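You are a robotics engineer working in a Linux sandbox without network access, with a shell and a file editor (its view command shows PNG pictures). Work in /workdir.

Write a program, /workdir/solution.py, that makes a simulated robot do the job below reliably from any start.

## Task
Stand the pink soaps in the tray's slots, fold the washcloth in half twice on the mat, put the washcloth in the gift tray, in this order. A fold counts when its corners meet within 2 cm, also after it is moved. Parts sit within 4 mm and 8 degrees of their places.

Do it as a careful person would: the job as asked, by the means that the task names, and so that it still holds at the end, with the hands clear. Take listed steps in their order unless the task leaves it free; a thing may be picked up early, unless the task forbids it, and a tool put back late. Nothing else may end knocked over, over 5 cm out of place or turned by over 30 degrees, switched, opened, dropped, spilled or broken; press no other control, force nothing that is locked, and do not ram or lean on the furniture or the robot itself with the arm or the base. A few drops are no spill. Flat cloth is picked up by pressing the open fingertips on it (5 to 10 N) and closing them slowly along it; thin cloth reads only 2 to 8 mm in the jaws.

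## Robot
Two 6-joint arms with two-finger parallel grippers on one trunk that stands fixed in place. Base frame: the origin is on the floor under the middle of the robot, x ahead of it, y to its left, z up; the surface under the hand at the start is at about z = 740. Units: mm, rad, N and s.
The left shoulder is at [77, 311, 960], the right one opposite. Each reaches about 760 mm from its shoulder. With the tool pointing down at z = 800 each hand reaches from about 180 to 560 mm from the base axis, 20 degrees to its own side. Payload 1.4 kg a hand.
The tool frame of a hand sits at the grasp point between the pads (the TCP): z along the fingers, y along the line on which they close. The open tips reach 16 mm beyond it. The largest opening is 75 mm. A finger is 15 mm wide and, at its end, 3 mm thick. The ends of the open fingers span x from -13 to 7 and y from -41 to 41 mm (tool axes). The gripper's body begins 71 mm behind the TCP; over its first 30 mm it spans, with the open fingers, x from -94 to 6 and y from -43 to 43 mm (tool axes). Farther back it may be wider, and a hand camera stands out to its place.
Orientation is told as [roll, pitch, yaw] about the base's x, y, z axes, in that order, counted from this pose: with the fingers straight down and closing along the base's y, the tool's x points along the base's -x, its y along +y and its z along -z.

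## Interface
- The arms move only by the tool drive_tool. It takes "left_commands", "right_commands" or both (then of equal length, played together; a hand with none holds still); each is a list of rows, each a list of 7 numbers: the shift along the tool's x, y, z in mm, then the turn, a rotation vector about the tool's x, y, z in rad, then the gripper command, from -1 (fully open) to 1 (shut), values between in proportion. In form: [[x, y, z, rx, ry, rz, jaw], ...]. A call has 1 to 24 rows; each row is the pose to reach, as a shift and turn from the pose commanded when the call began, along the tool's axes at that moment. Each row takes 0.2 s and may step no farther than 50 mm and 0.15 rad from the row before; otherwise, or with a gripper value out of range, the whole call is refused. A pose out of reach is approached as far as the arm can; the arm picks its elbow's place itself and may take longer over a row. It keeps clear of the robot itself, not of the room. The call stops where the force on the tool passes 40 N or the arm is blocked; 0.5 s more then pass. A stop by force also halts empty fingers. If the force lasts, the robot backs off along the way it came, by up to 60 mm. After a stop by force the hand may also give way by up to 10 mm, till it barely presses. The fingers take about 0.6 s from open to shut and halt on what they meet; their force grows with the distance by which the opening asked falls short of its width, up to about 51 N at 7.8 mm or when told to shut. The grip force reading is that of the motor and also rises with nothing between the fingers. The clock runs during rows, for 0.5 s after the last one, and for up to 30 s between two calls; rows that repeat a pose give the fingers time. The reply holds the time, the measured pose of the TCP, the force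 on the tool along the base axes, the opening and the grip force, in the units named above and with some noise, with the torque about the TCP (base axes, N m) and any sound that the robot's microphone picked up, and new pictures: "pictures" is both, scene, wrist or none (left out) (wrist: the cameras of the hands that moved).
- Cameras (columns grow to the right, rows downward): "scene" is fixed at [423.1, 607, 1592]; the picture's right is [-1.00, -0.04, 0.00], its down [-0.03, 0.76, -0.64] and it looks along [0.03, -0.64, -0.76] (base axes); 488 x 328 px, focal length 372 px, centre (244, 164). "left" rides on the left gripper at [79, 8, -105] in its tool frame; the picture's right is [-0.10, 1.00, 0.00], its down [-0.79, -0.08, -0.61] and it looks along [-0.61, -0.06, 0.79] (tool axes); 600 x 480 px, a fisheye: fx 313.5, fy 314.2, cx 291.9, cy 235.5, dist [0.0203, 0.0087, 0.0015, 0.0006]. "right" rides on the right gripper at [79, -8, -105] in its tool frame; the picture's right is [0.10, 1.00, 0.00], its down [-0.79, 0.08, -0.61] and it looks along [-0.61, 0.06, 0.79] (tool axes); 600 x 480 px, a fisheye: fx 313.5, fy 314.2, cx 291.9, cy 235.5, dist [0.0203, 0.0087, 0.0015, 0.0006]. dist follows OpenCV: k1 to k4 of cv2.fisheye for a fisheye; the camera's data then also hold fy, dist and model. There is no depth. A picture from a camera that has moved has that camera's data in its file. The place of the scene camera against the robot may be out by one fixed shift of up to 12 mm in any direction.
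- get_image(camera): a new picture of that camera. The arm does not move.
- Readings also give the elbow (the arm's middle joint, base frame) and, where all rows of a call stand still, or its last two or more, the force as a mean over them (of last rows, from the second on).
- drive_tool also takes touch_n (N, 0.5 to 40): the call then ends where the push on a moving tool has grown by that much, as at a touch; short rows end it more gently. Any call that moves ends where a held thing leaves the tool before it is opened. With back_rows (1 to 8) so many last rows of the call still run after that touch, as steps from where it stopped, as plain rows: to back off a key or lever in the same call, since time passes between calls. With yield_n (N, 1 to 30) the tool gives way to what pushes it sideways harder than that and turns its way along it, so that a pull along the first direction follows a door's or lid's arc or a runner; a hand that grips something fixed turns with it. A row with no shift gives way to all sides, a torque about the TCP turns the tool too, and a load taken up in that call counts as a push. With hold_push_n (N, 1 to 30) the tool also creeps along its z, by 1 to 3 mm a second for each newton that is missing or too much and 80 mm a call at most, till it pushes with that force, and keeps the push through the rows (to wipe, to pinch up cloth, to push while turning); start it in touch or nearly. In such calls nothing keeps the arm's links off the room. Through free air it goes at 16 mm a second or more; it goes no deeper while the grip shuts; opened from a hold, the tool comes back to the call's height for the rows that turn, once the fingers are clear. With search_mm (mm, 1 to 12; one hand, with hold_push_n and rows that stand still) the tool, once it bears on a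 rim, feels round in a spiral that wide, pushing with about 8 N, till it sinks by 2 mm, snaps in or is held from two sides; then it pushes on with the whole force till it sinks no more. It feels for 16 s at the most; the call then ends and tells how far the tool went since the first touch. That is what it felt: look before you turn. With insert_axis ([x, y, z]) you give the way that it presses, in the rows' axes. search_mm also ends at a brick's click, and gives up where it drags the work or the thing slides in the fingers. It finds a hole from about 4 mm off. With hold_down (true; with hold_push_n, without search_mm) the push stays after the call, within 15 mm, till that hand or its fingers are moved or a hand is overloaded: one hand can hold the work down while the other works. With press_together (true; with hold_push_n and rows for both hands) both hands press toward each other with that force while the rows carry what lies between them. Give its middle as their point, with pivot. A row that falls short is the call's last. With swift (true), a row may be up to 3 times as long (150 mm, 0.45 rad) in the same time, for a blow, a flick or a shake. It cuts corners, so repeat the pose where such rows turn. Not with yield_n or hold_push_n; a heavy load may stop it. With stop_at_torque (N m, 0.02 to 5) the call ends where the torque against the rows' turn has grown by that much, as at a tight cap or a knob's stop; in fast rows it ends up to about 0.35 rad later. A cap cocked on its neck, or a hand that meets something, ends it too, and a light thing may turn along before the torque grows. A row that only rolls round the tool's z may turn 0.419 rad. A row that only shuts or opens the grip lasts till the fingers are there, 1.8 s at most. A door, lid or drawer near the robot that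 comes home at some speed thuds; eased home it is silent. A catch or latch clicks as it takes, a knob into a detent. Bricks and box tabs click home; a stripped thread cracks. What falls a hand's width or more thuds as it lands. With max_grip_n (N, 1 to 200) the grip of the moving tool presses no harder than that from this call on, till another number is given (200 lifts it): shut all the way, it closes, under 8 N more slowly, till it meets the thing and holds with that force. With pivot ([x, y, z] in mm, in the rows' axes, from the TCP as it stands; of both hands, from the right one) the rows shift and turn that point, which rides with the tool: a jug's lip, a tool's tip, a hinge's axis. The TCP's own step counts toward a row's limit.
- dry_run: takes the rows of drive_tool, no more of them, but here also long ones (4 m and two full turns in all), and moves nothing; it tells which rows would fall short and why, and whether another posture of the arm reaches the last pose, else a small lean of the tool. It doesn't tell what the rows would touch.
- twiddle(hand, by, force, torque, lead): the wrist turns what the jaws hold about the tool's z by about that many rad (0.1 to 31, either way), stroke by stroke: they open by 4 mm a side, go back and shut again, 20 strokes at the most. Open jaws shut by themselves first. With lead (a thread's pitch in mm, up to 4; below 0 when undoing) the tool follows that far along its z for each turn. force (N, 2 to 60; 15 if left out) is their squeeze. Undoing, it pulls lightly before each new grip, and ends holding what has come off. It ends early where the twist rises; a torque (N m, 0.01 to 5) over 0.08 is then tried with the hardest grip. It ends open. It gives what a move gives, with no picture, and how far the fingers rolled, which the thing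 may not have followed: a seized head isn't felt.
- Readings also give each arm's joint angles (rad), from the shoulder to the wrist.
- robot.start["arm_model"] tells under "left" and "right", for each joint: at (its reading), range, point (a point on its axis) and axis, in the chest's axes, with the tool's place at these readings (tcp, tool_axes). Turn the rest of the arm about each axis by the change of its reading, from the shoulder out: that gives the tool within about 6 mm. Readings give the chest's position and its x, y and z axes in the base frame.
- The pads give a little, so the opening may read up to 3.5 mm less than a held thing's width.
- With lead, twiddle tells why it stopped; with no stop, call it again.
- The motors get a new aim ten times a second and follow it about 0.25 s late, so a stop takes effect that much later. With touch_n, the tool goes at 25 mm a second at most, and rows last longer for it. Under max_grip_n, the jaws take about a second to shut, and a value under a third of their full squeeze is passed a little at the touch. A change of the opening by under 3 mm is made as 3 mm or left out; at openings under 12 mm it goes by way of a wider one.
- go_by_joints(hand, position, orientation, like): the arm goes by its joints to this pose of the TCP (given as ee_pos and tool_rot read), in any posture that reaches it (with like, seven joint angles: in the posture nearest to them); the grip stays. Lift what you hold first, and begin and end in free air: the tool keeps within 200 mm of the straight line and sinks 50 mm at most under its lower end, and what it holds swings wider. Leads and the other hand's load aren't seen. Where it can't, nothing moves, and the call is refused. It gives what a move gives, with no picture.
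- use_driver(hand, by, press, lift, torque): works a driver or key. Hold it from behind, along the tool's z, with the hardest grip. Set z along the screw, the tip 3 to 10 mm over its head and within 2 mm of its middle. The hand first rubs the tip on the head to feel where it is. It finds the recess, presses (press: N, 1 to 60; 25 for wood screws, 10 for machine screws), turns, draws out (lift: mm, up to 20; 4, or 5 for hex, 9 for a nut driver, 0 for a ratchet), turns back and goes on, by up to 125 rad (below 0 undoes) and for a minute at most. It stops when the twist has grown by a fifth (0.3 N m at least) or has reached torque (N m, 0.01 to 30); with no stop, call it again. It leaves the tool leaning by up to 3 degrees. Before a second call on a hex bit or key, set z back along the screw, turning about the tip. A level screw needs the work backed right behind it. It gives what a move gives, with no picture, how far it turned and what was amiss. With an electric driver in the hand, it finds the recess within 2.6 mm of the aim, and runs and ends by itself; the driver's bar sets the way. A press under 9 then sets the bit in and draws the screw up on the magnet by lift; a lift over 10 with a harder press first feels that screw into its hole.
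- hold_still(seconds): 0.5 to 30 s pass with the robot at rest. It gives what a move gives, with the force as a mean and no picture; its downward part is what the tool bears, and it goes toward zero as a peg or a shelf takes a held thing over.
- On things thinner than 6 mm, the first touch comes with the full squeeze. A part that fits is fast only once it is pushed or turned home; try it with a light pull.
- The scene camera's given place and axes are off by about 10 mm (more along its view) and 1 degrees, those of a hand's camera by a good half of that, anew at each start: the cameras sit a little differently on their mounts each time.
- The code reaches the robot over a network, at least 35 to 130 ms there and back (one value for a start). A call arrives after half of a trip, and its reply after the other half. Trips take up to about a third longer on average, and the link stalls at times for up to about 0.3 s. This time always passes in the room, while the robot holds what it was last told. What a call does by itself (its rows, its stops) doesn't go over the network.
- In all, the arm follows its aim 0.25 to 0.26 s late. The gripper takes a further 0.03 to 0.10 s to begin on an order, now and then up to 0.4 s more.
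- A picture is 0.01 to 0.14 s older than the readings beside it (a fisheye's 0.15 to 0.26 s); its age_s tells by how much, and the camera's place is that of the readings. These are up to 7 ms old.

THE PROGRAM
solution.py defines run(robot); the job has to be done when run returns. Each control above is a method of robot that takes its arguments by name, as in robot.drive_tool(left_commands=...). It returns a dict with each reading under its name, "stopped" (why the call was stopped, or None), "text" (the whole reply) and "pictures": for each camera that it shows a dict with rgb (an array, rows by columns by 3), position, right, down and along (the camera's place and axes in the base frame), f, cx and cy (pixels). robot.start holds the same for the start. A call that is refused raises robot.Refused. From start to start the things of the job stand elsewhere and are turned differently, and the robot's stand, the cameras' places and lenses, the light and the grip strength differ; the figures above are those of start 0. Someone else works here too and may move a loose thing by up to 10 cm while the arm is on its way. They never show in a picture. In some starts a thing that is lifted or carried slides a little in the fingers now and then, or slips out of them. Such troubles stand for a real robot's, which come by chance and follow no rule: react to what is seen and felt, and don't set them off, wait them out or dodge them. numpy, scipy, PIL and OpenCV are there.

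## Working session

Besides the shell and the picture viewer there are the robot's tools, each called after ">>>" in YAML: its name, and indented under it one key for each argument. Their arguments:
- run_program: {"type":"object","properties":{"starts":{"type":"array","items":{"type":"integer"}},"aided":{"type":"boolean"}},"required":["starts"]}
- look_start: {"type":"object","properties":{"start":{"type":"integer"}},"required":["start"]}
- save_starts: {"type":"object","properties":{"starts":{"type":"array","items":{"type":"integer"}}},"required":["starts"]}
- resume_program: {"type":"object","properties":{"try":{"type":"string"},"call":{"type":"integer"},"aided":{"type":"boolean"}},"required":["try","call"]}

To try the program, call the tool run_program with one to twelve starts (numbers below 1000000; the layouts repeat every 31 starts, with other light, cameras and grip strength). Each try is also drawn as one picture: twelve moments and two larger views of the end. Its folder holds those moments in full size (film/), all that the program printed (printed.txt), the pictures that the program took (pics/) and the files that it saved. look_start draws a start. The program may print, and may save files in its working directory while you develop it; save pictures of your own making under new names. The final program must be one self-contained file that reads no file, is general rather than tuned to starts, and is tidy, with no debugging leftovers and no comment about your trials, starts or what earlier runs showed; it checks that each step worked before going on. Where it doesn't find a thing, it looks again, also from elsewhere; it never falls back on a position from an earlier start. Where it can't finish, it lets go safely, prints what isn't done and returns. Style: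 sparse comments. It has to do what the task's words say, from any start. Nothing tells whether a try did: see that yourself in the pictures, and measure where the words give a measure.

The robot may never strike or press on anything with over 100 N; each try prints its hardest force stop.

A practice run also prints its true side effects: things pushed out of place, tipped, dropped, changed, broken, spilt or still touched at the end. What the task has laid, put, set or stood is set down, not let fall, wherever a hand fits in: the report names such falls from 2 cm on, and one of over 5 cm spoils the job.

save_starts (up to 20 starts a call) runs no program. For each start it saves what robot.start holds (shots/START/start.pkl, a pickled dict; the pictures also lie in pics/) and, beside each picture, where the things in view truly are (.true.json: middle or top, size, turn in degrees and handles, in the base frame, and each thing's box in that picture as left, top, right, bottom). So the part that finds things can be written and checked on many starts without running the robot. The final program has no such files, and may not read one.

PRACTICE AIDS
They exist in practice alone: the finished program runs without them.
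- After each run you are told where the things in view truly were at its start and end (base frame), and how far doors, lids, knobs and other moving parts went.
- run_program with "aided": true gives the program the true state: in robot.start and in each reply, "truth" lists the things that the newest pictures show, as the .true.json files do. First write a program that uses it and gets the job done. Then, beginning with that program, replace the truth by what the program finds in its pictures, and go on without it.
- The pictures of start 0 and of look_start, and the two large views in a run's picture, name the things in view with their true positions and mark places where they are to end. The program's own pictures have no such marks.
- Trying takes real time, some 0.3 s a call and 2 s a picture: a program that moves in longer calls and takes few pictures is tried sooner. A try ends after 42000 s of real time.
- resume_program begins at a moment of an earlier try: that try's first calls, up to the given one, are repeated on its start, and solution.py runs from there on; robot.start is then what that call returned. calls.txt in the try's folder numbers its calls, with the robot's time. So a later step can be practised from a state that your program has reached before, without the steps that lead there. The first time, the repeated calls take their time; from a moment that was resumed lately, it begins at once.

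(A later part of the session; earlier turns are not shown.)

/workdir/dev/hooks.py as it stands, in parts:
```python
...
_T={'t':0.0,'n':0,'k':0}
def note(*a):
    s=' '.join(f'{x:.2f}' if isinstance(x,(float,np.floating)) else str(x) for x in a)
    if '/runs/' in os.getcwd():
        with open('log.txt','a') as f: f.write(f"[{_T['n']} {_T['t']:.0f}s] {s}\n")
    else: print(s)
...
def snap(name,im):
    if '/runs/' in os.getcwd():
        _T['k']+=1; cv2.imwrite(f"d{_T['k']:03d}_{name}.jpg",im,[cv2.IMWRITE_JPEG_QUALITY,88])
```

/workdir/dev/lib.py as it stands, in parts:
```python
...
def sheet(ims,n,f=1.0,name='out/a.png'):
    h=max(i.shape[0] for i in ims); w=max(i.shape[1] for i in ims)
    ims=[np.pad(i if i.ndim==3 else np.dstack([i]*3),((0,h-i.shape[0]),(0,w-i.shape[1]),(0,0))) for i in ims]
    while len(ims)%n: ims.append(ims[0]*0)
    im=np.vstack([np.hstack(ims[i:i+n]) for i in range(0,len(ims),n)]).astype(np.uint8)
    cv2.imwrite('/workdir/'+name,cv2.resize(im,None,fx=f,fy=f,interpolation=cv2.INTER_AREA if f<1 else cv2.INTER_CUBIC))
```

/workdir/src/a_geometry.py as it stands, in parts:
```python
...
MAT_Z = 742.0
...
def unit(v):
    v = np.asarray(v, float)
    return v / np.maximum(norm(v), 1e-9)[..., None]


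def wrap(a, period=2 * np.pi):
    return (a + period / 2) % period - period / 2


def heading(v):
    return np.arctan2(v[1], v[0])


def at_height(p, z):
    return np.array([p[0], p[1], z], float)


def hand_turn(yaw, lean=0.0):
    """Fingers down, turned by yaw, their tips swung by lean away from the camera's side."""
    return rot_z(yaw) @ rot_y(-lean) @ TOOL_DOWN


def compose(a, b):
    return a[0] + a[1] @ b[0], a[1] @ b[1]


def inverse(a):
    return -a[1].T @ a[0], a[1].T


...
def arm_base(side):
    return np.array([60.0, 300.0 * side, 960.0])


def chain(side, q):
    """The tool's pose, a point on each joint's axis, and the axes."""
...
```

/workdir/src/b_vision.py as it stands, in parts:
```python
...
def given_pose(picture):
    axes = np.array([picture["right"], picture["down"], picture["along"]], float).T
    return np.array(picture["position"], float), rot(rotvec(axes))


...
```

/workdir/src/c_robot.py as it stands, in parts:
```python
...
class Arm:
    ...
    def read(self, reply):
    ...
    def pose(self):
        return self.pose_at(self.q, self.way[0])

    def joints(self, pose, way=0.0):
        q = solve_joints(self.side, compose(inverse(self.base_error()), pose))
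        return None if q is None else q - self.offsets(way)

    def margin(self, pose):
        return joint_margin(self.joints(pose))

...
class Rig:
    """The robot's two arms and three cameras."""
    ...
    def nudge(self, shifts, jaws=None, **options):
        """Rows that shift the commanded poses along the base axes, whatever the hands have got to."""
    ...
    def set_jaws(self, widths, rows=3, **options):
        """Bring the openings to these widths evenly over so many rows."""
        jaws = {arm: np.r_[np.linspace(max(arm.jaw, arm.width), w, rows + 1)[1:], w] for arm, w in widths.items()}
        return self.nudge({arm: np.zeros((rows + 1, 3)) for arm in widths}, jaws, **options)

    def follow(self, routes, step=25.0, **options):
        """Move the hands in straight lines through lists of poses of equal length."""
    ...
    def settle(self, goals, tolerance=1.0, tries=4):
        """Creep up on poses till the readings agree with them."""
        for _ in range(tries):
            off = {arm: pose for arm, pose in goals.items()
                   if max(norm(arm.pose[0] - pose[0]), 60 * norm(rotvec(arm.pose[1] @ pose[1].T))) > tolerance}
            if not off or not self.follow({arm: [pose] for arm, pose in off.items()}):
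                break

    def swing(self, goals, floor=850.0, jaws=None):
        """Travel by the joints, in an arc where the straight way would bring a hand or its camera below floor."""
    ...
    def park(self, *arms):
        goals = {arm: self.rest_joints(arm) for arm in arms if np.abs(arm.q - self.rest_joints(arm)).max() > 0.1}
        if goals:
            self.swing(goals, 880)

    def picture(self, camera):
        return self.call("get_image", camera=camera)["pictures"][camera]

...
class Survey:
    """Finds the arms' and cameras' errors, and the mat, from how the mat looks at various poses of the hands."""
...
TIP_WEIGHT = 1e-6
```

```bash
cd /workdir && cat src/c_robot.py dev/build.py dev/hooks.py dev/lib.py exp/e2.py
```

```text
# ---------------------------------------------------------------- the arms

JOINT_LAG = np.array([3.7, 10.0, 5.5, 4.0, 5.5, 6.0]) * 1e-3
OPEN_TIPS = np.array([[6.0, -39.0, 14.0], [6.0, 39.0, 14.0]])
# An arm's errors: shift and turn of its base, joint offsets, shift and turn of its camera, play of its first joint.
ERROR_SIGMAS = np.r_[12, 6, 4, [0.012] * 3, 0.01, 0.02, 0.02, 0.05, 0.015, 0.04, [6] * 3, [0.009] * 3, 0.003]


def pose_of(vector):
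    return vector[:3], rot(vector[3:6])


class Arm:
    """One arm. Joint angles are as the motors read them, poses are where the hand truly is."""

    def __init__(self, name, start):
        self.name, self.side = name, SIDE[name]
        self.errors = np.zeros(len(ERROR_SIGMAS))
        self.way = np.zeros(6)
        self.white = self.hidden = self.tips = None
        self.read(start)
        self.jaw = self.width
        self.mounts = []

    def read(self, reply):
        q = np.delete(reply[self.name + "_joint angles"], 2)
        roll, pitch, yaw = reply[self.name + "_tool_rot"]
        (p, R), points, axes = chain(self.side, q)
        miss = np.r_[reply[self.name + "_ee_pos"] - p, rotvec(rot_z(yaw) @ rot_y(pitch) @ rot_x(roll) @ TOOL_DOWN @ R.T)]
        weight = np.repeat([1 / 0.1, 1 / 0.0015], 3)
        J = np.vstack([np.cross(axes, p - points).T, axes.T]) * weight[:, None]
        self.q = q + np.linalg.solve(J.T @ J + np.eye(6) / 0.0008 ** 2, J.T @ (miss * weight))
        self.width = reply[self.name + "_width"]
        self.force = np.array(reply.get(self.name + "_mean force", reply[self.name + "_force"]), float)

    def base_error(self):
        shift, turn = pose_of(self.errors)
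        return arm_base(self.side) + shift - turn @ arm_base(self.side), turn

    def offsets(self, way):
        return self.errors[6:12] + np.r_[self.errors[18] * way, np.zeros(5)]

    def pose_at(self, q, way=0.0):
        return compose(self.base_error(), chain(self.side, q + self.offsets(way))[0])

    @property
    def pose(self):
        return self.pose_at(self.q, self.way[0])

    def joints(self, pose, way=0.0):
        q = solve_joints(self.side, compose(inverse(self.base_error()), pose))
        return None if q is None else q - self.offsets(way)

    def margin(self, pose):
        return joint_margin(self.joints(pose))

    def mount(self):
        shifts, turns = zip(*self.mounts)
        return np.mean(shifts, axis=0), rot(np.mean([rotvec(R @ turns[0].T) for R in turns], axis=0)) @ turns[0]

    def eye(self):
        """The camera's pose in the tool's frame."""
        return compose(self.mount(), pose_of(self.errors[12:18]))

    def camera_pose(self, given, q, way):
        on_tool = compose(inverse(chain(self.side, q)[0]), given)
        return compose(self.pose_at(q, way), compose(on_tool, pose_of(self.errors[12:18])))

    def error_twists(self, camera, q, way, about):
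        """How a point that rides with the camera moves with each of the arm's errors."""
        _, points, axes = chain(self.side, q + self.offsets(way))
        joints = [twist(a, p, about) for a, p in zip(axes, points)]
        base = frame_twists((arm_base(self.side), np.eye(3)), about)
        return np.array(base + joints + frame_twists(camera, about) + [way * joints[0]]).T

    def rows(self, path, jaws):
        """drive_tool rows for a joint path, led ahead by what friction holds the joints back."""
        back = inverse(chain(self.side, self.q + JOINT_LAG * self.way)[0])
        rows, last = [], self.q
        for q, jaw in zip(path, jaws):
            self.way = np.clip(self.way + (q - last) / 0.0015, -1, 1)
            p, R = compose(back, chain(self.side, q + JOINT_LAG * self.way)[0])
            rows.append([*p, *rotvec(R), jaw_command(jaw)])
            last = q
        return rows


def jaw_command(width):
    return float(np.clip(1 - 2 * width / FULL_OPENING, -1, 1))


def pace(paths, step):
    """Resample joint paths of equal length into rows of at most step mm that ease in and out."""
    effort = np.zeros(len(next(iter(paths.values()))) - 1)
    for arm, path in paths.items():
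        poses = [chain(arm.side, q)[0] for q in path]
        for i, (a, b) in enumerate(zip(poses, poses[1:])):
            turn = max(norm(rotvec(b[1] @ a[1].T)), np.abs(path[i + 1] - path[i]).max())
            effort[i] = max(effort[i], norm(b[0] - a[0]) / step, turn / min(0.11, 0.006 * step), 1e-6)
    done = np.r_[0, np.cumsum(effort)]
    speeds = np.ones(int(np.ceil(done[-1] + (1.0 if done[-1] > 2.5 else 0))))
    speeds[[0, -1]] = 0.5
    marks = np.cumsum(speeds) / speeds.sum() * done[-1]
    return {arm: np.array([np.interp(marks, done, joint) for joint in np.transpose(path)]).T for arm, path in paths.items()}


class Rig:
    """The robot's two arms and three cameras."""

    def __init__(self, robot):
        self.robot = robot
        self.left, self.right = self.arms = [Arm(name, robot.start) for name in SIDE]
        self.scene_pose = given_pose(robot.start["pictures"]["scene"])
        self.scene_white = None
        for arm in self.arms:
            arm.mounts.append(compose(inverse(chain(arm.side, arm.q)[0]), given_pose(robot.start["pictures"][arm.name])))

    def other(self, arm):
        return self.left if arm is self.right else self.right

    def call(self, control, **arguments):
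        reply = getattr(self.robot, control)(**arguments)
        _T['n'] += 1; _T['t'] = reply.get('time_s', _T['t']); _T['truth'] = reply.get('truth') or _T.get('truth')  #dev
        if reply['stopped'] or 'reach' in reply['text'] or 'sound' in reply['text']: note('  !', [l for l in reply['text'].split('\n') if not l.startswith(('left_', 'right_', 'chest', 'time', 'left joints', 'right joints'))])  #dev
        if "left_ee_pos" in reply:
            for arm in self.arms:
                arm.read(reply)
        return reply

    def play(self, paths, jaws=None, **options):
        """Play joint rows, with an opening for each if given; False if the robot stopped on the way."""
        count = len(next(iter(paths.values())))
        size = int(np.ceil(count / np.ceil(count / 24)))
        for first in range(0, count, size):
            part, commands = slice(first, first + size), {}
            for arm, path in paths.items():
                widths = (jaws or {}).get(arm, [arm.jaw] * count)[part]
                commands[arm.name + "_commands"] = arm.rows(path[part], widths)
                arm.jaw = widths[-1]
            if self.call("drive_tool", **commands, **options)["stopped"]:
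                return False
        return True

    def nudge(self, shifts, jaws=None, **options):
        """Rows that shift the commanded poses along the base axes, whatever the hands have got to."""
        commands = {}
        for arm, rows in shifts.items():
            widths = (jaws or {}).get(arm, [arm.jaw] * len(rows))
            commands[arm.name + "_commands"] = [[*(np.asarray(s, float) @ arm.pose[1]), 0, 0, 0, jaw_command(w)] for s, w in zip(rows, widths)]
            arm.jaw = widths[-1]
        return self.call("drive_tool", **commands, **options)

    def set_jaws(self, widths, rows=3, **options):
        """Bring the openings to these widths evenly over so many rows."""
        jaws = {arm: np.r_[np.linspace(max(arm.jaw, arm.width), w, rows + 1)[1:], w] for arm, w in widths.items()}
        return self.nudge({arm: np.zeros((rows + 1, 3)) for arm in widths}, jaws, **options)

    def follow(self, routes, step=25.0, **options):
        """Move the hands in straight lines through lists of poses of equal length."""
        paths = {}
        for arm, poses in routes.items():
            stops = [arm.pose] + list(poses)
            dense = [blend(a, b, t) for a, b in zip(stops, stops[1:]) for t in np.linspace(0, 1, 9)[1:]]
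            path = [arm.joints(pose) for pose in dense]
            if min(map(joint_margin, path)) < -0.1:
                raise Trouble("a place is out of the %s arm's reach" % arm.name)
            way = np.sign(path[-1][0] - arm.q[0]) if abs(path[-1][0] - arm.q[0]) > 0.004 else arm.way[0]
            path[-1] = arm.joints(dense[-1], way)
            paths[arm] = np.array([arm.q] + path)
        return self.play(pace(paths, step), **options)

    def settle(self, goals, tolerance=1.0, tries=4):
        """Creep up on poses till the readings agree with them."""
        for _ in range(tries):
            off = {arm: pose for arm, pose in goals.items()
                   if max(norm(arm.pose[0] - pose[0]), 60 * norm(rotvec(arm.pose[1] @ pose[1].T))) > tolerance}
            if not off or not self.follow({arm: [pose] for arm, pose in off.items()}):
                break

    def swing(self, goals, floor=850.0, jaws=None):
        """Travel by the joints, in an arc where the straight way would bring a hand or its camera below floor."""
        t = np.linspace(0, 1, 25)[:, None]
        paths = {}
        for arm, q in goals.items():
            def lowest(joints):
                return to_world(arm.pose_at(joints), [[0, 0, 0], arm.eye()[0] + [0, 0, 5], [-94, 0, -71]])[:, 2].min()

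            limit = min(floor, lowest(arm.q) - 2, lowest(q) - 2)
            for arc in np.arange(0, 0.8, 0.04):
                paths[arm] = arm.q + t * (q - arm.q) - arc * np.sin(np.pi * t) * [0, 1, 0, 0, 0, 0]
                if min(map(lowest, paths[arm])) >= limit:
                    break
        for arm, width in (jaws or {}).items():
            arm.jaw = width
        return self.play(pace(paths, 36.0))

    def rest_joints(self, arm):
        yaw = 0.45 * arm.side
        return solve_joints(arm.side, (arm_base(arm.side) + rot_z(yaw) @ [200, 0, 40], hand_turn(yaw, 0.15)))

    def park(self, *arms):
        goals = {arm: self.rest_joints(arm) for arm in arms if np.abs(arm.q - self.rest_joints(arm)).max() > 0.1}
        if goals:
            self.swing(goals, 880)

    def picture(self, camera):
        return self.call("get_image", camera=camera)["pictures"][camera]

    def view(self, arm):
        picture = self.picture(arm.name)
        pose = arm.camera_pose(given_pose(picture), arm.q, arm.way[0])
        return View(picture, pose, arm.white, self.hidden_by_fingers(arm, picture, pose))

    def hidden_by_fingers(self, arm, picture, pose):
        if arm.hidden is None:
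            return None
        hidden = arm.hidden.astype(np.uint8)
        lens = View(picture, arm.eye(), arm.white)
        hidden[:int(lens.project([0, 0, -68])[1]) - 25] = 0
        for sign in (-1, 1):
            gap = max(arm.width, 0) / 2
            corners = [[x, sign * (gap + thick), z] for z, xs, thicks in FINGER_SECTIONS for x in xs for thick in thicks]
            edges = [np.linspace(a, b, 6) for a, b in itertools.combinations(np.array(corners, float), 2)]
            cv2.fillConvexPoly(hidden, cv2.convexHull(np.int32(lens.project(np.vstack(edges)))), 1)
        return cv2.dilate(hidden, disc(2)) > 0

    def scene_view(self):
        return View(self.picture("scene"), self.scene_pose, self.scene_white)


FINGER_SECTIONS = ((FINGER_REACH, (-8, 7), (0, 3)), (-68, (-70, 7), (0, 19)))


# ---------------------------------------------------------------- calibration

class Survey:
    """Finds the arms' and cameras' errors, and the mat, from how the mat looks at various poses of the hands."""

    def __init__(self, rig):
        self.rig = rig
        self.sights = []
        self.mat = self.first_mat = None

    def run(self):
        rig = self.rig
        rig.set_jaws({arm: FULL_OPENING for arm in rig.arms}, 1)
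        rig.park(*rig.arms)
        self.mat = self.first_mat = self.locate_mat()
        for arm in rig.arms:
            self.tour(arm)
            rig.park(arm)
        self.align_scene()
        return self.mat

    def locate_mat(self):
        rig = self.rig
        fit = find_mat(rig.scene_view())
        for arm, yaw in itertools.product(rig.arms, (0.6, 0.0)):
            if fit is None:
                turn = -arm.side * yaw
                rig.swing({arm: solve_joints(arm.side, (arm_base(arm.side) + rot_z(turn) @ [300, 0, 70], hand_turn(turn, 0.15)))})
                fit = find_mat(rig.view(arm))
                rig.park(arm)
        if fit is None:
            raise Trouble("the mat was not found")
        return at_height(fit.pose[0], MAT_Z), rot_z(heading(fit.pose[1][:, 0]))

    def outlooks(self, arm, count):
        """Joint angles, as unlike as possible, at which the camera has the mat in sight; in the order of a short tour."""
        random = np.random.default_rng(0)
        options = []
        for _ in range(2500):
            yaw, lean, roll, height = random.uniform([-2, -0.35, -0.45, 885], [2, 0.75, 0.45, 1010])
            R = hand_turn(yaw - 0.6 * arm.side, lean) @ rot_x(roll)
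            aim = R @ [-0.33, 0, 0.94]
            eye = self.mat[0] + [*random.uniform(-50, 50, 2), 0] - aim * (height + (R @ arm.eye()[0])[2] - MAT_Z) / -aim[2]
            pose = eye - R @ arm.eye()[0], R
            q = arm.joints(pose)
            if joint_margin(q) > 0.12 and aim[2] < -0.6 and eye[2] > 900 and pose[0][0] > 240 and abs(q[5]) < 1.5 and q[0] > -0.3:
                options.append(q)
        if len(options) < count:
            raise Trouble("the %s hand can't get a view of the mat" % arm.name)
        options = np.array(options)
        chosen = [options[norm(options - np.median(options, axis=0)).argmin()]]
        while len(chosen) < count:
            chosen.append(options[norm((options[:, None] - chosen) * [1.5, 1, 1, 1, 1.5, 0.6]).min(1).argmax()])
        order, left = [chosen[0]], chosen[1:]
        while left:
            order.append(left.pop(int(np.argmin([np.abs(q - order[-1]).max() for q in left]))))
        return order

    def tour(self, arm):
        rig, shots = self.rig, []
        for q in self.outlooks(arm, 9):
            rig.swing({arm: q}, 875)
            picture = rig.picture(arm.name)
            shots.append((picture, arm.q, arm.way[0]))
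            arm.mounts.append(compose(inverse(chain(arm.side, arm.q)[0]), given_pose(picture)))
        keep('tour_' + arm.name, shots)  #dev
        self.digest(arm, shots)

    def digest(self, arm, shots):
        views = [View(picture, given_pose(picture)) for picture, _, _ in shots]
        arm.white = np.median([view.white for view in views], axis=0)
        arm.tips, gripper = fingertips([view.grey / view.level for view in views])
        arm.hidden = cv2.dilate(gripper.astype(np.uint8), disc(2)) > 0
        arm.lens = views[0]
        for reaches in (None, (12, 8, 5, 3, 3)):
            self.sights = [sight for sight in self.sights if sight[0] is not arm]
            for picture, q, way in shots:
                view = View(picture, arm.camera_pose(given_pose(picture), q, way), arm.white, arm.hidden)
                fit = find_mat(view) if reaches is None else Fit([view], mat_model, self.mat, [8, 8, 8, 0.03, 0.03, 0.03], reaches)
                if fit is not None and fit.support >= 70 and norm(fit.pose[0] - self.mat[0]) < 90:
                    self.sights.append((arm, given_pose(picture), q, way, compose(inverse(view.pose), fit.pose), fit.information))
                if reaches is None and sum(sight[0] is arm for sight in self.sights) >= 4:
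                    break
            if sum(sight[0] is arm for sight in self.sights) < 4:
                raise Trouble("the %s hand's camera doesn't show the mat" % arm.name)
            self.solve()
        note(arm.name, 'errors', arm.errors[:3], np.degrees(arm.errors[3:12]), arm.errors[12:15], np.degrees(arm.errors[15:]), 'misfits', np.array(self.misfits), 'mat', self.mat[0], np.degrees(heading(self.mat[1][:, 0])))  #dev

    def solve(self):
        arms, size = self.rig.arms, len(ERROR_SIGMAS)
        prior = np.r_[ERROR_SIGMAS, ERROR_SIGMAS, 30, 30, 0.05] ** -2
        for iteration in range(10):
            drift = np.r_[arms[0].errors, arms[1].errors, (self.mat[0] - self.first_mat[0])[:2], rotvec(self.mat[1] @ self.first_mat[1].T)[2]]
            H, b = np.diag(prior), prior * drift
            self.misfits = []  #dev
            for arm, given, q, way, relative, information in self.sights:
                camera = arm.camera_pose(given, q, way)
                centre, R = compose(camera, relative)
                miss = np.r_[centre - self.mat[0], rotvec(R @ self.mat[1].T)]
                miss[5] = wrap(miss[5], np.pi / 2)
                shake = np.array(frame_twists(camera, centre)).T * np.repeat([0.35, 0.0008], 3)
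                W = np.linalg.inv(shake @ shake.T + 0.4 ** 2 * np.linalg.inv(information + np.diag(np.repeat([1e-4, 1.0], 3))))
                self.misfits.append(np.sqrt(miss @ W @ miss))  #dev
                W = W / (1 + miss @ W @ miss / (16 + 1e4 * 0.2 ** iteration))
                J = np.zeros((6, len(prior)))
                J[:, arms.index(arm) * size + np.arange(size)] = arm.error_twists(camera, q, way, centre)
                J[[0, 1, 5], [-3, -2, -1]] = -1
                H, b = H + J.T @ W @ J, b + J.T @ W @ miss
            for index, arm in enumerate(arms):
                if arm.tips is not None:
                    miss = self.tip_miss(arm, np.zeros(6))
                    J = np.zeros((4, len(prior)))
                    J[:, index * size + np.arange(12, 18)] = np.array([self.tip_miss(arm, 1e-4 * e) - miss for e in np.eye(6)]).T / 1e-4
                    weight = TIP_WEIGHT / (1 + miss @ miss / (25 + 1e4 * 0.2 ** iteration))
                    H, b = H + weight * J.T @ J, b + weight * J.T @ miss
            step = -np.linalg.solve(H, b)
            for index, arm in enumerate(arms):
                arm.errors = arm.errors + step[index * size:(index + 1) * size]
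            self.mat = self.mat[0] + [*step[-3:-1], 0], rot_z(step[-1]) @ self.mat[1]

    def tip_miss(self, arm, change):
        arm.lens.pose = compose(arm.mount(), pose_of(arm.errors[12:18] + change))
        return (arm.lens.project(OPEN_TIPS) - arm.tips).ravel()

    def align_scene(self):
        view = self.rig.scene_view()
        fit = find_mat(view)
        self.rig.scene_white = view.white
        if fit is not None and norm(fit.pose[0] - self.mat[0]) < 90:
            self.rig.scene_pose = compose(self.mat, compose(inverse(fit.pose), view.pose))


TIP_WEIGHT = 1e-6
import sys,glob,re
mode=sys.argv[1] if len(sys.argv)>1 else 'dev'
parts=[open(f).read() for f in sorted(glob.glob('/workdir/src/*.py'))]
src=''.join(parts)
if mode=='final':
    src='\n'.join(l for l in src.split('\n') if not l.rstrip().endswith('#dev')).rstrip()+'\n'
else:
    src+='\n'+open('/workdir/dev/hooks.py').read()
    if mode!='dev': src+='\n'+open(mode).read()
compile(src,'solution.py','exec'); open('/workdir/solution.py','w').write(src)
import pickle, os, time
np.set_printoptions(precision=2,suppress=True,linewidth=220)
_T={'t':0.0,'n':0,'k':0}
def note(*a):
    s=' '.join(f'{x:.2f}' if isinstance(x,(float,np.floating)) else str(x) for x in a)
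    if '/runs/' in os.getcwd():
        with open('log.txt','a') as f: f.write(f"[{_T['n']} {_T['t']:.0f}s] {s}\n")
    else: print(s)
def keep(name,obj):
    if '/runs/' in os.getcwd():
        _T['k']+=1
        with open(f"k{_T['k']:03d}_{name}.pkl",'wb') as f: pickle.dump(obj,f)
def bgr(view): return np.clip(view.rgb[:,:,::-1]*190/view.level,0,255).astype(np.uint8)
def show_fit(fit,k=2,crop=False):
    out=[]
    for v in dict.fromkeys(m[0] for m in fit.marks):
        im=cv2.resize(bgr(v),None,fx=k,fy=k,interpolation=cv2.INTER_CUBIC)
        for m in fit.marks:
            if m[0] is not v: continue
            for a,b,f in zip(*m[1:]):
                if np.abs(a).max()>2000: continue
                cv2.circle(im,tuple(np.int32((a*k+(k-1)/2)*8)),7,(0,255,0) if f else (255,80,0),-1,cv2.LINE_AA,3)
                if f: cv2.circle(im,tuple(np.int32((b*k+(k-1)/2)*8)),5,(0,0,255),-1,cv2.LINE_AA,3)
        if crop:
            P=np.vstack([m[1] for m in fit.marks if m[0] is v]); c=np.int32((P.min(0)+P.max(0))/2*k); r=int(crop*k)
            c=np.clip(c,0,im.shape[1::-1]); im=np.pad(im,((r,r),(r,r),(0,0)))[c[1]:c[1]+2*r,c[0]:c[0]+2*r]
        out.append(im)
    return out
def snap(name,im):
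    if '/runs/' in os.getcwd():
        _T['k']+=1; cv2.imwrite(f"d{_T['k']:03d}_{name}.jpg",im,[cv2.IMWRITE_JPEG_QUALITY,88])
import glob,pickle,json,time,os,sys
for _f in sorted(glob.glob('/workdir/src/*.py')): exec(compile(open(_f).read(),_f,'exec'))
exec(compile(open('/workdir/dev/hooks.py').read(),'hooks','exec'))
np.set_printoptions(precision=2,suppress=True,linewidth=220)
def things(s):
    o={}
    for c in ['scene','right','left']:
        for t in json.load(open(f'/workdir/shots/{s%31}/pics/000_{c}.true.json'))['things']: o[(t['name'],tuple(t.get('centre',t.get('top'))))]=t
    return list(o.values())
def sheet(ims,n,f=1.0,name='out/a.png'):
    h=max(i.shape[0] for i in ims); w=max(i.shape[1] for i in ims)
    ims=[np.pad(i if i.ndim==3 else np.dstack([i]*3),((0,h-i.shape[0]),(0,w-i.shape[1]),(0,0))) for i in ims]
    while len(ims)%n: ims.append(ims[0]*0)
    im=np.vstack([np.hstack(ims[i:i+n]) for i in range(0,len(ims),n)]).astype(np.uint8)
    cv2.imwrite('/workdir/'+name,cv2.resize(im,None,fx=f,fy=f,interpolation=cv2.INTER_AREA if f<1 else cv2.INTER_CUBIC))
def run(robot):
    rig=Rig(robot); rig.park(rig.left); arm=rig.right; out=[]
    for p,yaw,lean in (([480,-200,850],0.3,0.0),([640,-250,850],0.2,0.55)):
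        r=rig.call('go_by_joints',hand='right',position=p,orientation=[0,-lean,yaw])
        q0=solve_joints(-1,(np.array(p,float),hand_turn(yaw,lean))); qc=q0.copy()
        def go(qs):
            nonlocal qc
            back=inverse(chain(-1,qc)[0]); rows=[]
            for q in qs:
                a,R=compose(back,chain(-1,q)[0]); rows.append([*a,*rotvec(R),-1])
            rig.call('drive_tool',right_commands=rows); qc=qs[-1]; out.append((qc-q0,arm.q-q0))
        sg=np.array([1,1,-1,1,1,1])
        for k in list(range(0,36,3))+list(range(36,-30,-3))+list(range(-30,6,3)): go([q0+sg*k*1e-3])
        rng=np.random.default_rng(0)
        for k in range(8):
            go([q0+rng.uniform(-.04,.04,6)]); go([q0]); go([q0]*4)
        for k in range(8):
            go([q0+rng.uniform(-.04,.04,6)]); go([q0+sg*a*np.array([10,22,20,20,14,14])*1e-3*(-1)**i for i,a in enumerate([1,1,.85,.7,.55,.4,.2,0])])
    keep('id',out)
```

```bash
cd /workdir && cat shots/0/pics/000_scene.true.json | head -c 5000; echo; cat runs/006_start12/calls.txt | head -8 | cut -c1-300; ls runs/005_start12
```

```text
{"time_s": 0.0, "things": [{"name": "gift tray", "centre": [533.0, -296.0, 756.0], "size": [260.0, 208.0, 30.0], "yaw": -12.0, "tilt": 1, "foot_top_z": [740.0, 772.0], "box": [169, 88, 265, 150]}, {"name": "guest soap", "centre": [344.0, 283.0, 767.0], "size": [54.0, 24.0, 54.0], "yaw": -115.0, "tilt": 0, "foot_top_z": [740.0, 794.0], "box": [271, 275, 291, 309]}, {"name": "guest soap", "centre": [536.0, 206.0, 767.0], "size": [54.0, 24.0, 54.0], "yaw": -7.0, "tilt": 0, "foot_top_z": [740.0, 794.0], "box": [186, 246, 212, 268]}, {"name": "guest soap", "centre": [369.0, 190.0, 767.0], "size": [54.0, 24.0, 54.0], "yaw": -35.0, "tilt": 0, "foot_top_z": [740.0, 794.0], "box": [257, 239, 282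, 268]}, {"name": "guest soap", "centre": [522.0, 152.0, 767.0], "size": [54.0, 24.0, 54.0], "yaw": 161.0, "tilt": 0, "foot_top_z": [740.0, 794.0], "box": [195, 224, 220, 249]}, {"name": "washcloth", "centre": [441.0, -27.0, 760.0], "corners": [[518.0, -118.0, 767.0], [516.0, -23.0, 752.0], [392.0, 100.0, 747.0], [309.0, -40.0, 754.0]], "top_z": 798.0, "own_corners": [[454.0, -25.0, 745.0], [529.0, -109.0, 745.0], [321.0, -20.0, 745.0], [446.0, 112.0, 746.0]], "lies_open": 0.4, "box": [213, 152, 290, 229]}, {"name": "mat", "top": [488.0, -40.0, 742.0], "size": [340.0, 340.0], "yaw": -90.0}, {"name": "gift tray", "top": [500.0, -289.0, 746.0], "size": [180.0, 196.0], "yaw": -12.0}, {"name": "brown mailer right front ear", "centre": [369.0, 433.0, 741.0], "handles": [[373.0, 416.0, 741.0]], "moves": "turns", "axis": [-1.0, 0.0, 0.0], "pivot": [367.0, 455.0, 741.0], "now": -0.0, "shut_open": [90.0, 0.0]}, {"name": "brown mailer front wall", "centre": [368.0, 540.0, 741.0], "moves": "turns", "axis": [0.0, 1.0, 0.0], "pivot": [396.0, 540.0, 741.0], "now": 0.0, "shut_open": [90.0, 0.0]}, {"name": "brown mailer right outer wall", "centre": [447.0, 424.0, 741.0], "moves": "turns", "axis": [-1.0, 0.0, 0.0], "pivot": [447.0, 452.0, 741.0], "now": -0.0, "shut_open": [90.0, 0.0]}, {"name": "brown mailer right wall top", "centre": [447.0, 393.0, 741.0], "moves": "turns", "axis": [-1.0, 0.0, 0.0], "pivot": [447.0, 397.0, 741.0], "now": -0.0, "shut_open": [90.0, 0.0]}, {"name": "brown mailer", "centre": [447.0, 540.0, 741.0], "size": [176.0, 103.0, 3.0], "yaw": -90.0, "tilt": 0, "foot_top_z": [740.0, 743.0]}, {"name": "brown mailer right inner wall", "centre": [447.0, 363.0, 741.0], "handles": [[447.0, 344.0, 741.0]], "moves": "turns", "axis": [-1.0, 0.0, 0.0], "pivot": [447.0, 390.0,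 741.0], "now": -0.0, "shut_open": [90.0, 0.0], "box": [211, 317, 255, 328]}, {"name": "brown mailer left front ear", "centre": [369.0, 647.0, 741.0], "handles": [[373.0, 664.0, 741.0]], "moves": "turns", "axis": [1.0, 0.0, 0.0], "pivot": [367.0, 625.0, 741.0], "now": -0.0, "shut_open": [90.0, 0.0]}, {"name": "banded soap bar", "centre": [448.0, 270.0, 755.0], "size": [105.0, 51.0, 30.0], "yaw": -4.0, "tilt": 0, "foot_top_z": [740.0, 770.0], "box": [210, 272, 259, 302]}]}
1 2.6 s drive_tool
2 3.7 s go_by_joints
3 4.5 s drive_tool
4 5.3 s drive_tool
5 6.1 s drive_tool
6 6.8 s drive_tool
7 7.6 s drive_tool
8 8.4 s drive_tool
calls.txt
d003_mask.jpg
d004_mask.jpg
d005_mask.jpg
d006_mask.jpg
film
film.png
k001_tour_left.pkl
k002_tour_right.pkl
log.txt
pics
printed.txt
solution.py
```

View /workdir/start0/pics/000_scene.png

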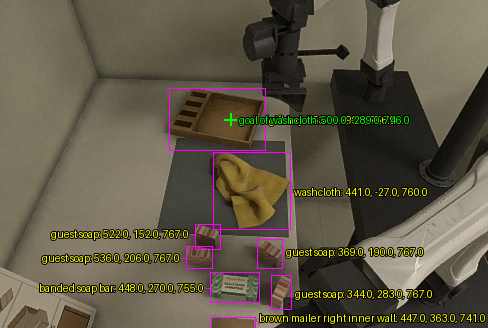

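```bash
cd /workdir && cat > dev/t8.py <<'E'
exec(open('/workdir/dev/lib.py').read())
ims=[]
for r in ['005_start15','005_start4']:
    sh=pickle.load(open(f'runs/{r}/k002_tour_right.pkl','rb'))
    for p,q,w in sh[:3]:
        ims.append(p['rgb'][:,:,::-1])
sheet(ims,3,1.0)
E
python3 dev/t8.py; cat runs/005_start15/log.txt | cut -c1-400 | head -20
```

```text
[22 35s] left errors [-2.46 -0.42 -2.56] [ 0.05 -0.74 -0.14  0.1   0.31  0.57  1.73  0.54 -3.05] [2.06 3.86 8.25] [-0.32 -0.31 -0.1  -0.13] misfits [3.58 3.43 2.43 2.86 5.56 1.27 3.49 3.2  3.95] mat [375.81   9.37 742.  ] -0.29
[41 72s] right errors [-2.67  1.05 -1.5 ] [-0.25 -0.97  0.02  0.01  0.78  0.27  1.81  0.65 -2.49] [-3.41  7.82 -7.58] [-0.41  0.03 -0.03 -0.1 ] misfits [3.58 3.42 2.42 2.86 5.57 1.27 3.49 3.21 3.94 3.44 2.06 3.25 1.65 2.12 1.94 3.92 2.32 2.53] mat [378.38   8.68 742.  ] -0.23
[43 77s] left tips [[  4.79 -39.41  11.67]
 [  5.14  38.59  11.67]] [197.81 203.81 380.23 187.95]
[43 77s] right tips [[  6.01 -38.75  12.09]
 [  5.68  39.25  12.09]] [217.5  181.77 380.5  196.77]
[49 85s] left settle [0.08 0.98 4.54] 0.46 [-0.27  1.19 -1.31] 0.33 [ 0.23 -1.18 -0.67] 0.26 [-1.67  0.52  0.57] 0.42
[53 88s] left settle [ 0.44 -2.74 -0.94] 0.79 [-0.42  1.63  0.41] 0.37 [-0.01  1.25 -0.5 ] 0.42 [ 1.03  0.25 -0.05] 0.12
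[57 91s] left settle [ 0.1   2.06 -2.8 ] 0.60 [-1.06  1.23 -0.35] 0.45 [ 1.12 -1.23  1.99] 0.38 [ 0.35 -1.71  0.21] 0.44
[61 95s] left settle [-0.2   2.1   0.65] 0.20 [-0.4  -0.19 -0.17] 0.26 [ 1.   -1.17 -0.56] 0.50 [-2.41  2.14 -1.96] 0.67
[65 98s] left settle [ 1.36 -6.58  7.13] 1.30 [-1.67  1.   -2.97] 0.54 [-0.18  0.88 -1.71] 0.33 [-0.01  1.13 -1.71] 0.36
[69 101s] left settle [ 3.02 -2.69  4.2 ] 0.55 [-0.76  2.09 -3.88] 0.28 [-0.1   3.75 -2.04] 0.64 [ 0.2  -2.44  2.29] 0.45
[72 104s] left lean 0.00 down [  0.13  -2.99 777.18] [ 0.25 -0.44  0.07] [-1.77  3.87  0.79]
[73 106s] left lean 0.00 down [  0.79  -3.76 776.97] [ 0.23 -0.66  0.06] [-0.88  2.11  1.04]
[74 107s] left lean 0.00 down [  0.57  -4.61 774.22] [ 0.26 -0.72  0.11] [-1.06  2.53  0.97]
[75 108s] left lean 0.00 down [  1.74  -6.35 772.15] [ 0.24 -1.26  0.1 ] [ 0.22 -0.52  1.49]
[76 109s] left lean 0.00 down [  1.72  -5.79 769.29] [ 0.23 -1.24  0.08] [0.15 0.11 1.87]
[77 110s] left lean 0.00 down [  1.04  -5.34 765.86] [ 0.25 -1.    0.11] [0.3  0.2  1.41]
[78 112s] left lean 0.00 down [  0.74  -5.11 761.97] [ 0.23 -1.06  0.15] [ 0.98 -1.22  1.27]
[79 113s] left lean 0.00 down [  0.84  -5.33 759.9 ] [ 0.23 -1.16  0.15] [0.23 0.26 1.31]
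```

View /workdir/out/a.png

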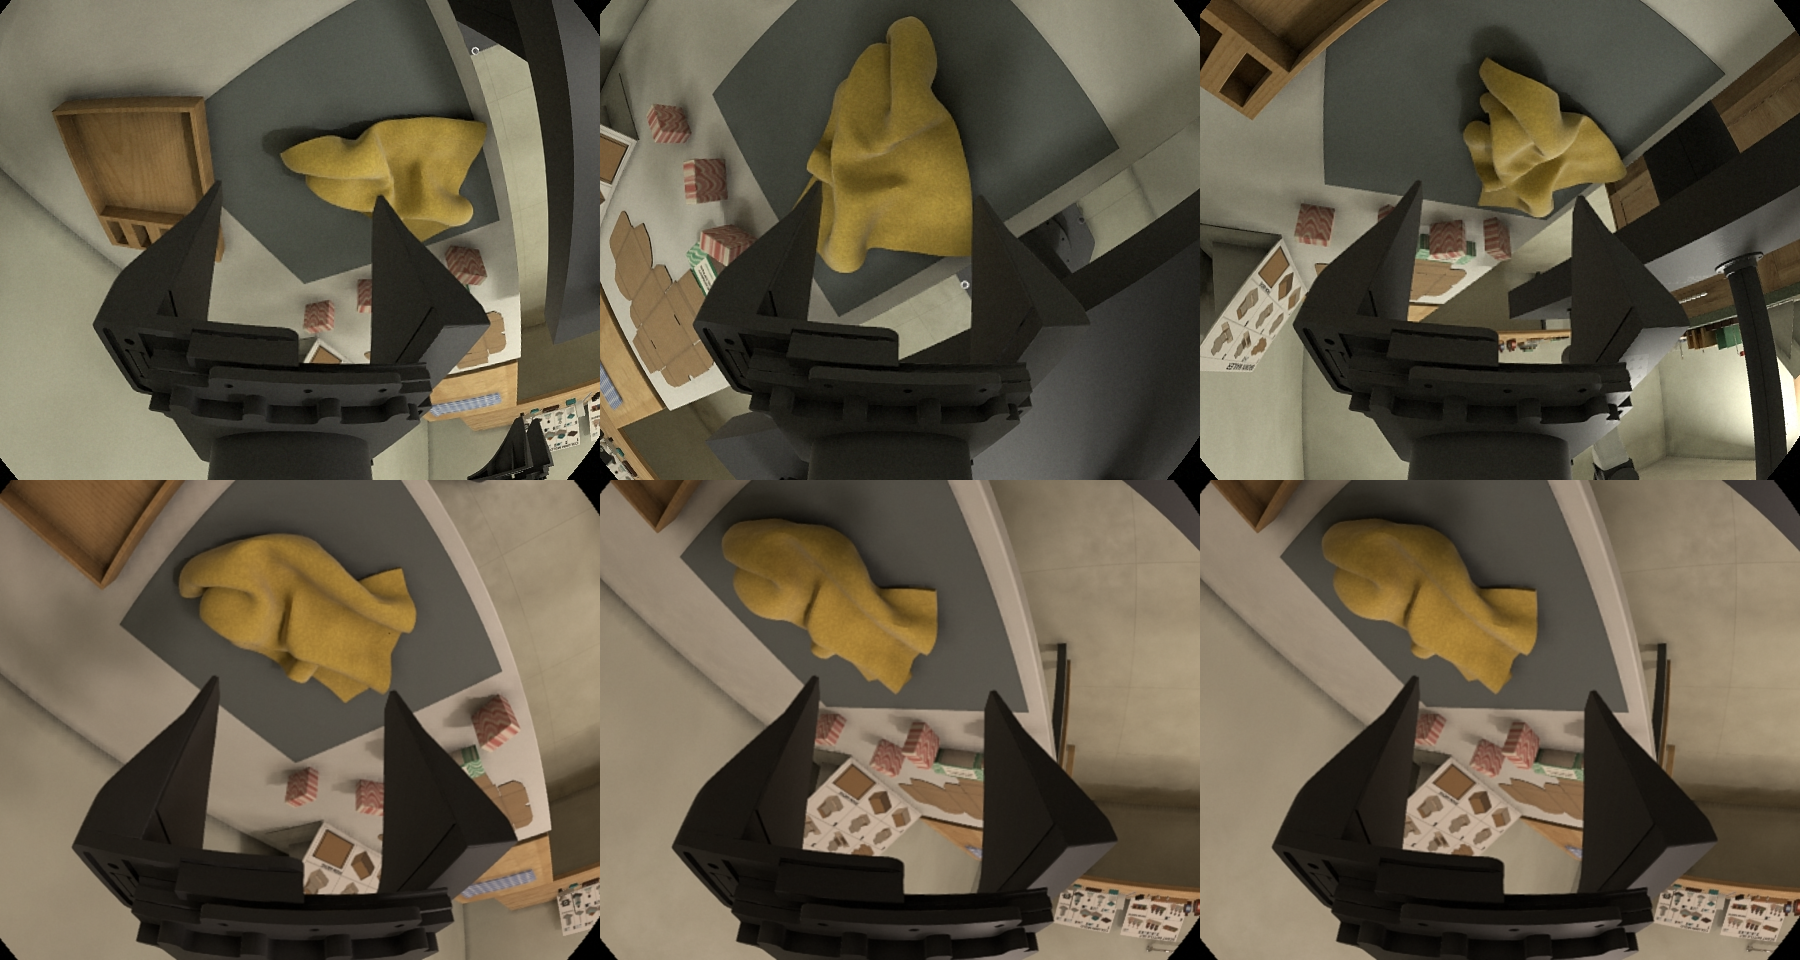

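```bash
cd /workdir && mkdir -p ck && python3 - <<'E'
import re
s=open('src/c_robot.py').read()
s=s.replace("OPEN_TIPS = np.array([[6.0, -39.0, 14.0], [6.0, 39.0, 14.0]])","OPEN_TIPS = np.array([[5.7, -39.0, 13.5], [5.7, 39.0, 13.5]])")
s=s.replace("weight = TIP_WEIGHT / (1","weight = 0.3 / (1").replace("\n\nTIP_WEIGHT = 1e-6\n","")
s=s.replace("""        for arm in self.arms:
            arm.mounts.append(compose(inverse(chain(arm.side, arm.q)[0]), given_pose(robot.start["pictures"][arm.name])))
""","""        for arm in self.arms:
            arm.mounts.append(compose(inverse(chain(arm.side, arm.q)[0]), given_pose(self.picture(arm.name))))
""").replace("""given_pose(robot.start["pictures"]["scene"])""","""given_pose(self.picture("scene"))""")
open('src/c_robot.py','w').write(s)
E
cat >> dev/hooks.py <<'E'
def calibrated(robot):
    rig=Rig(robot); key='/workdir/ck/cal_%s.pkl'%('_'.join('%.1f'%v for v in rig.scene_pose[0]))
    if os.path.exists(key):
        d=pickle.load(open(key,'rb'))
        for a in rig.arms: a.__dict__.update(d[a.name])
        rig.scene_pose,rig.scene_white,mat=d['scene']
        if robot.start['time_s']<1: rig.set_jaws({a:75 for a in rig.arms},1); rig.park(*rig.arms)
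    else:
        mat=Survey(rig).run()
        d={a.name:{k:getattr(a,k) for k in ('errors','white','hidden','tips','mounts')} for a in rig.arms}; d['scene']=(rig.scene_pose,rig.scene_white,mat)
        pickle.dump(d,open(key,'wb'))
    return rig,mat
def truth(name,key=None):
    return [t for t in (_T.get('truth') or []) if t['name']==name and (key is None or key in t)]
def shot(rig,tag,cams=('scene','left','right')):
    ims=[]
    for c in cams[::-1]:
        im=rig.picture(c)['rgb'][:,:,::-1]
        if c=='scene': im=cv2.resize(im[40:,90:400],None,fx=480/288,fy=480/288,interpolation=cv2.INTER_CUBIC)[:480]
        else: im=im[:400,60:540]; im=np.pad(im,((0,80),(0,0),(0,0)))
        ims.append(np.clip(im*(200/np.percentile(im,90)),0,255).astype(np.uint8))
    im=np.ascontiguousarray(np.hstack(ims[::-1])); cv2.putText(im,tag,(5,20),0,0.7,(0,0,255),2); snap(tag,im)
    t=truth('washcloth')
    note(tag,*[(a.name[0],np.round(a.pose[0]).astype(int).tolist(),round(a.width,1),np.round(a.force).astype(int).tolist()) for a in rig.arms],*([np.int32(t[0]['own_corners']).tolist(),t[0].get('lies_open'),t[0].get('top_z')] if t else []))
E
cat > dev/mont.py <<'E'
import sys,glob,cv2,numpy as np
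# mont.py rundir-glob pattern ncols scale
fs=sorted(glob.glob(f'/workdir/runs/{sys.argv[1]}/{sys.argv[2]}')); n=int(sys.argv[3]); f=float(sys.argv[4])
if len(sys.argv)>5: fs=eval('fs['+sys.argv[5]+']')
ims=[cv2.imread(x) for x in fs]
h=max(i.shape[0] for i in ims); w=max(i.shape[1] for i in ims)
ims=[np.pad(i,((0,h-i.shape[0]),(0,w-i.shape[1]),(0,0))) for i in ims]
while len(ims)%n: ims.append(ims[0]*0)
im=np.vstack([np.hstack(ims[i:i+n]) for i in range(0,len(ims),n)])
cv2.imwrite('/workdir/out/a.png',cv2.resize(im,None,fx=f,fy=f,interpolation=cv2.INTER_AREA)); print(len(fs),im.shape)
E
cat > exp/e3.py <<'E'
def run(robot):
    rig,mat=calibrated(robot); L,R=rig.arms
    shot(rig,'start'); t=truth('washcloth')[0]; C=np.array(t['own_corners']); mid=np.array(t['centre'])
    tm=truth('mat')[0]; off=at_height(mat[0]-tm['top'],0); note('off',off); C=C+off; mid=mid+off
    pair=sorted([2,3],key=lambda i:-C[i][1])
    for arm,i in zip((L,R),pair):
        inward=unit(at_height(mid-C[i],0)); p=at_height(C[i]+22*inward,MAT_Z+16)
        az=heading(p-arm_base(arm.side)); yaw=az+wrap(heading(inward)+np.pi/2-az,np.pi)
        Rr=hand_turn(yaw,0.0); note(arm.name,p,np.degrees(yaw),arm.margin((p,Rr)))
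        rig.swing({arm:arm.joints((p+[0,0,70],Rr))},850,{arm:50}); 
        rig.follow({arm:[(p+[0,0,12],Rr)]}); rig.settle({arm:(p+[0,0,12],Rr)},2,1); shot(rig,'above')
        r=rig.nudge({arm:np.zeros((6,3))},hold_push_n=6); shot(rig,'pressed')
        r=rig.set_jaws({arm:0},10,hold_push_n=6); note(r['text']); shot(rig,'closed')
        rig.follow({arm:[(p+[0,0,40],Rr)]}); shot(rig,'lifted')
    def go(x,z,w,lean,y=-20,step=15):
        rig.follow({a:[(np.array([x,y+a.side*w/2,z]),hand_turn(-a.side*0.7,lean))] for a in rig.arms},step)
    go(420,900,200,0.2); shot(rig,'up1')
    go(480,1060,220,0.6); shot(rig,'up2')
    go(500,1060,250,0.6); shot(rig,'up3')
E
python3 dev/build.py exp/e3.py
```

```text
(no output)
```

>>> run_program:
  starts: [0]
  aided: true

```text
start 0: the program ran to its end; ended at 110 s after 97 calls; force stops 0; side effects: washcloth is still touched; picture: runs/007_start0/film.png
truly, at the start (base frame, mm): gift tray middle [533.0, -296.0, 756.0], turned -12.0 degrees; guest soap middle [344.0, 283.0, 767.0], turned -115.0 degrees; guest soap middle [536.0, 206.0, 767.0], turned -7.0 degrees; guest soap middle [369.0, 190.0, 767.0], turned -35.0 degrees; guest soap middle [522.0, 152.0, 767.0], turned 161.0 degrees; washcloth middle [441.0, -27.0, 760.0], its own corners [[454.0, -25.0, 745.0], [529.0, -109.0, 745.0], [321.0, -20.0, 745.0], [446.0, 112.0, 746.0]], 40% lying open; mat top [488.0, -40.0, 742.0], turned -90.0 degrees; gift tray top [500.0, -289.0, 746.0], turned -12.0 degrees; brown mailer right front ear middle [369.0, 433.0, 741.0], turned to -0.0 degrees (shut 90.0, open 0.0); brown mailer front wall middle [368.0, 540.0, 741.0], turned to 0.0 degrees (shut 90.0, open 0.0); brown mailer right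 outer wall middle [447.0, 424.0, 741.0], turned to -0.0 degrees (shut 90.0, open 0.0); brown mailer right wall top middle [447.0, 393.0, 741.0], turned to -0.0 degrees (shut 90.0, open 0.0); brown mailer middle [447.0, 540.0, 741.0], turned -90.0 degrees; brown mailer right inner wall middle [447.0, 363.0, 741.0], turned to -0.0 degrees (shut 90.0, open 0.0); brown mailer left front ear middle [369.0, 647.0, 741.0], turned to -0.0 degrees (shut 90.0, open 0.0); banded soap bar middle [448.0, 270.0, 755.0], turned -4.0 degrees
truly, at the end (base frame, mm): gift tray middle [533.0, -296.0, 756.0], turned -12.0 degrees; guest soap middle [344.0, 283.0, 767.0], turned -115.0 degrees; guest soap middle [536.0, 206.0, 767.0], turned -7.0 degrees; guest soap middle [369.0, 190.0, 767.0], turned -35.0 degrees; guest soap middle [522.0, 152.0, 767.0], turned 161.0 degrees; washcloth middle [506.0, 89.0, 871.0], its own corners [[588.0, -8.0, 857.0], [490.0, 1.0, 745.0], [529.0, 136.0, 795.0], [511.0, 100.0, 1043.0]], 21% lying open; mat top [488.0, -40.0, 742.0], turned -90.0 degrees; gift tray top [500.0, -289.0, 746.0], turned -12.0 degrees; banded soap bar middle [448.0, 270.0, 755.0], turned -4.0 degrees; brown mailer right inner wall middle [447.0, 363.0, 741.0], turned to -0.0 degrees (shut 90.0, open 0.0); brown mailer right wall top middle [447.0, 393.0, 741.0], turned to -0.0 degrees (shut 90.0, open 0.0)
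truly, parts that move: brown mailer right front ear turns from 90 (shut) to 0 (open) degrees: -0 at the start, -0 to -0 on the way, -0 at the end; brown mailer front wall turns from 90 (shut) to 0 (open) degrees: 0 at the start, 0 to 0 on the way, 0 at the end; brown mailer right outer wall turns from 90 (shut) to 0 (open) degrees: -0 at the start, -0 to -0 on the way, -0 at the end; brown mailer right wall top turns from 90 (shut) to 0 (open) degrees: -0 at the start, -0 to -0 on the way, -0 at the end; brown mailer right inner wall turns from 90 (shut) to 0 (open) degrees: -0 at the start, -0 to -0 on the way, -0 at the end; brown mailer left front ear turns from 90 (shut) to 0 (open) degrees: -0 at the start, -0 to -0 on the way, -0 at the end; brown mailer right back ear turns from 90 (shut) to 0 (open) degrees: 0 at the start, 0 to 0 on the way, 0 at the end; brown mailer right lid wing turns from 90 (shut) to 0 (open) degrees: 0 at the start, 0 to 0 on the way, 0 at the end
```

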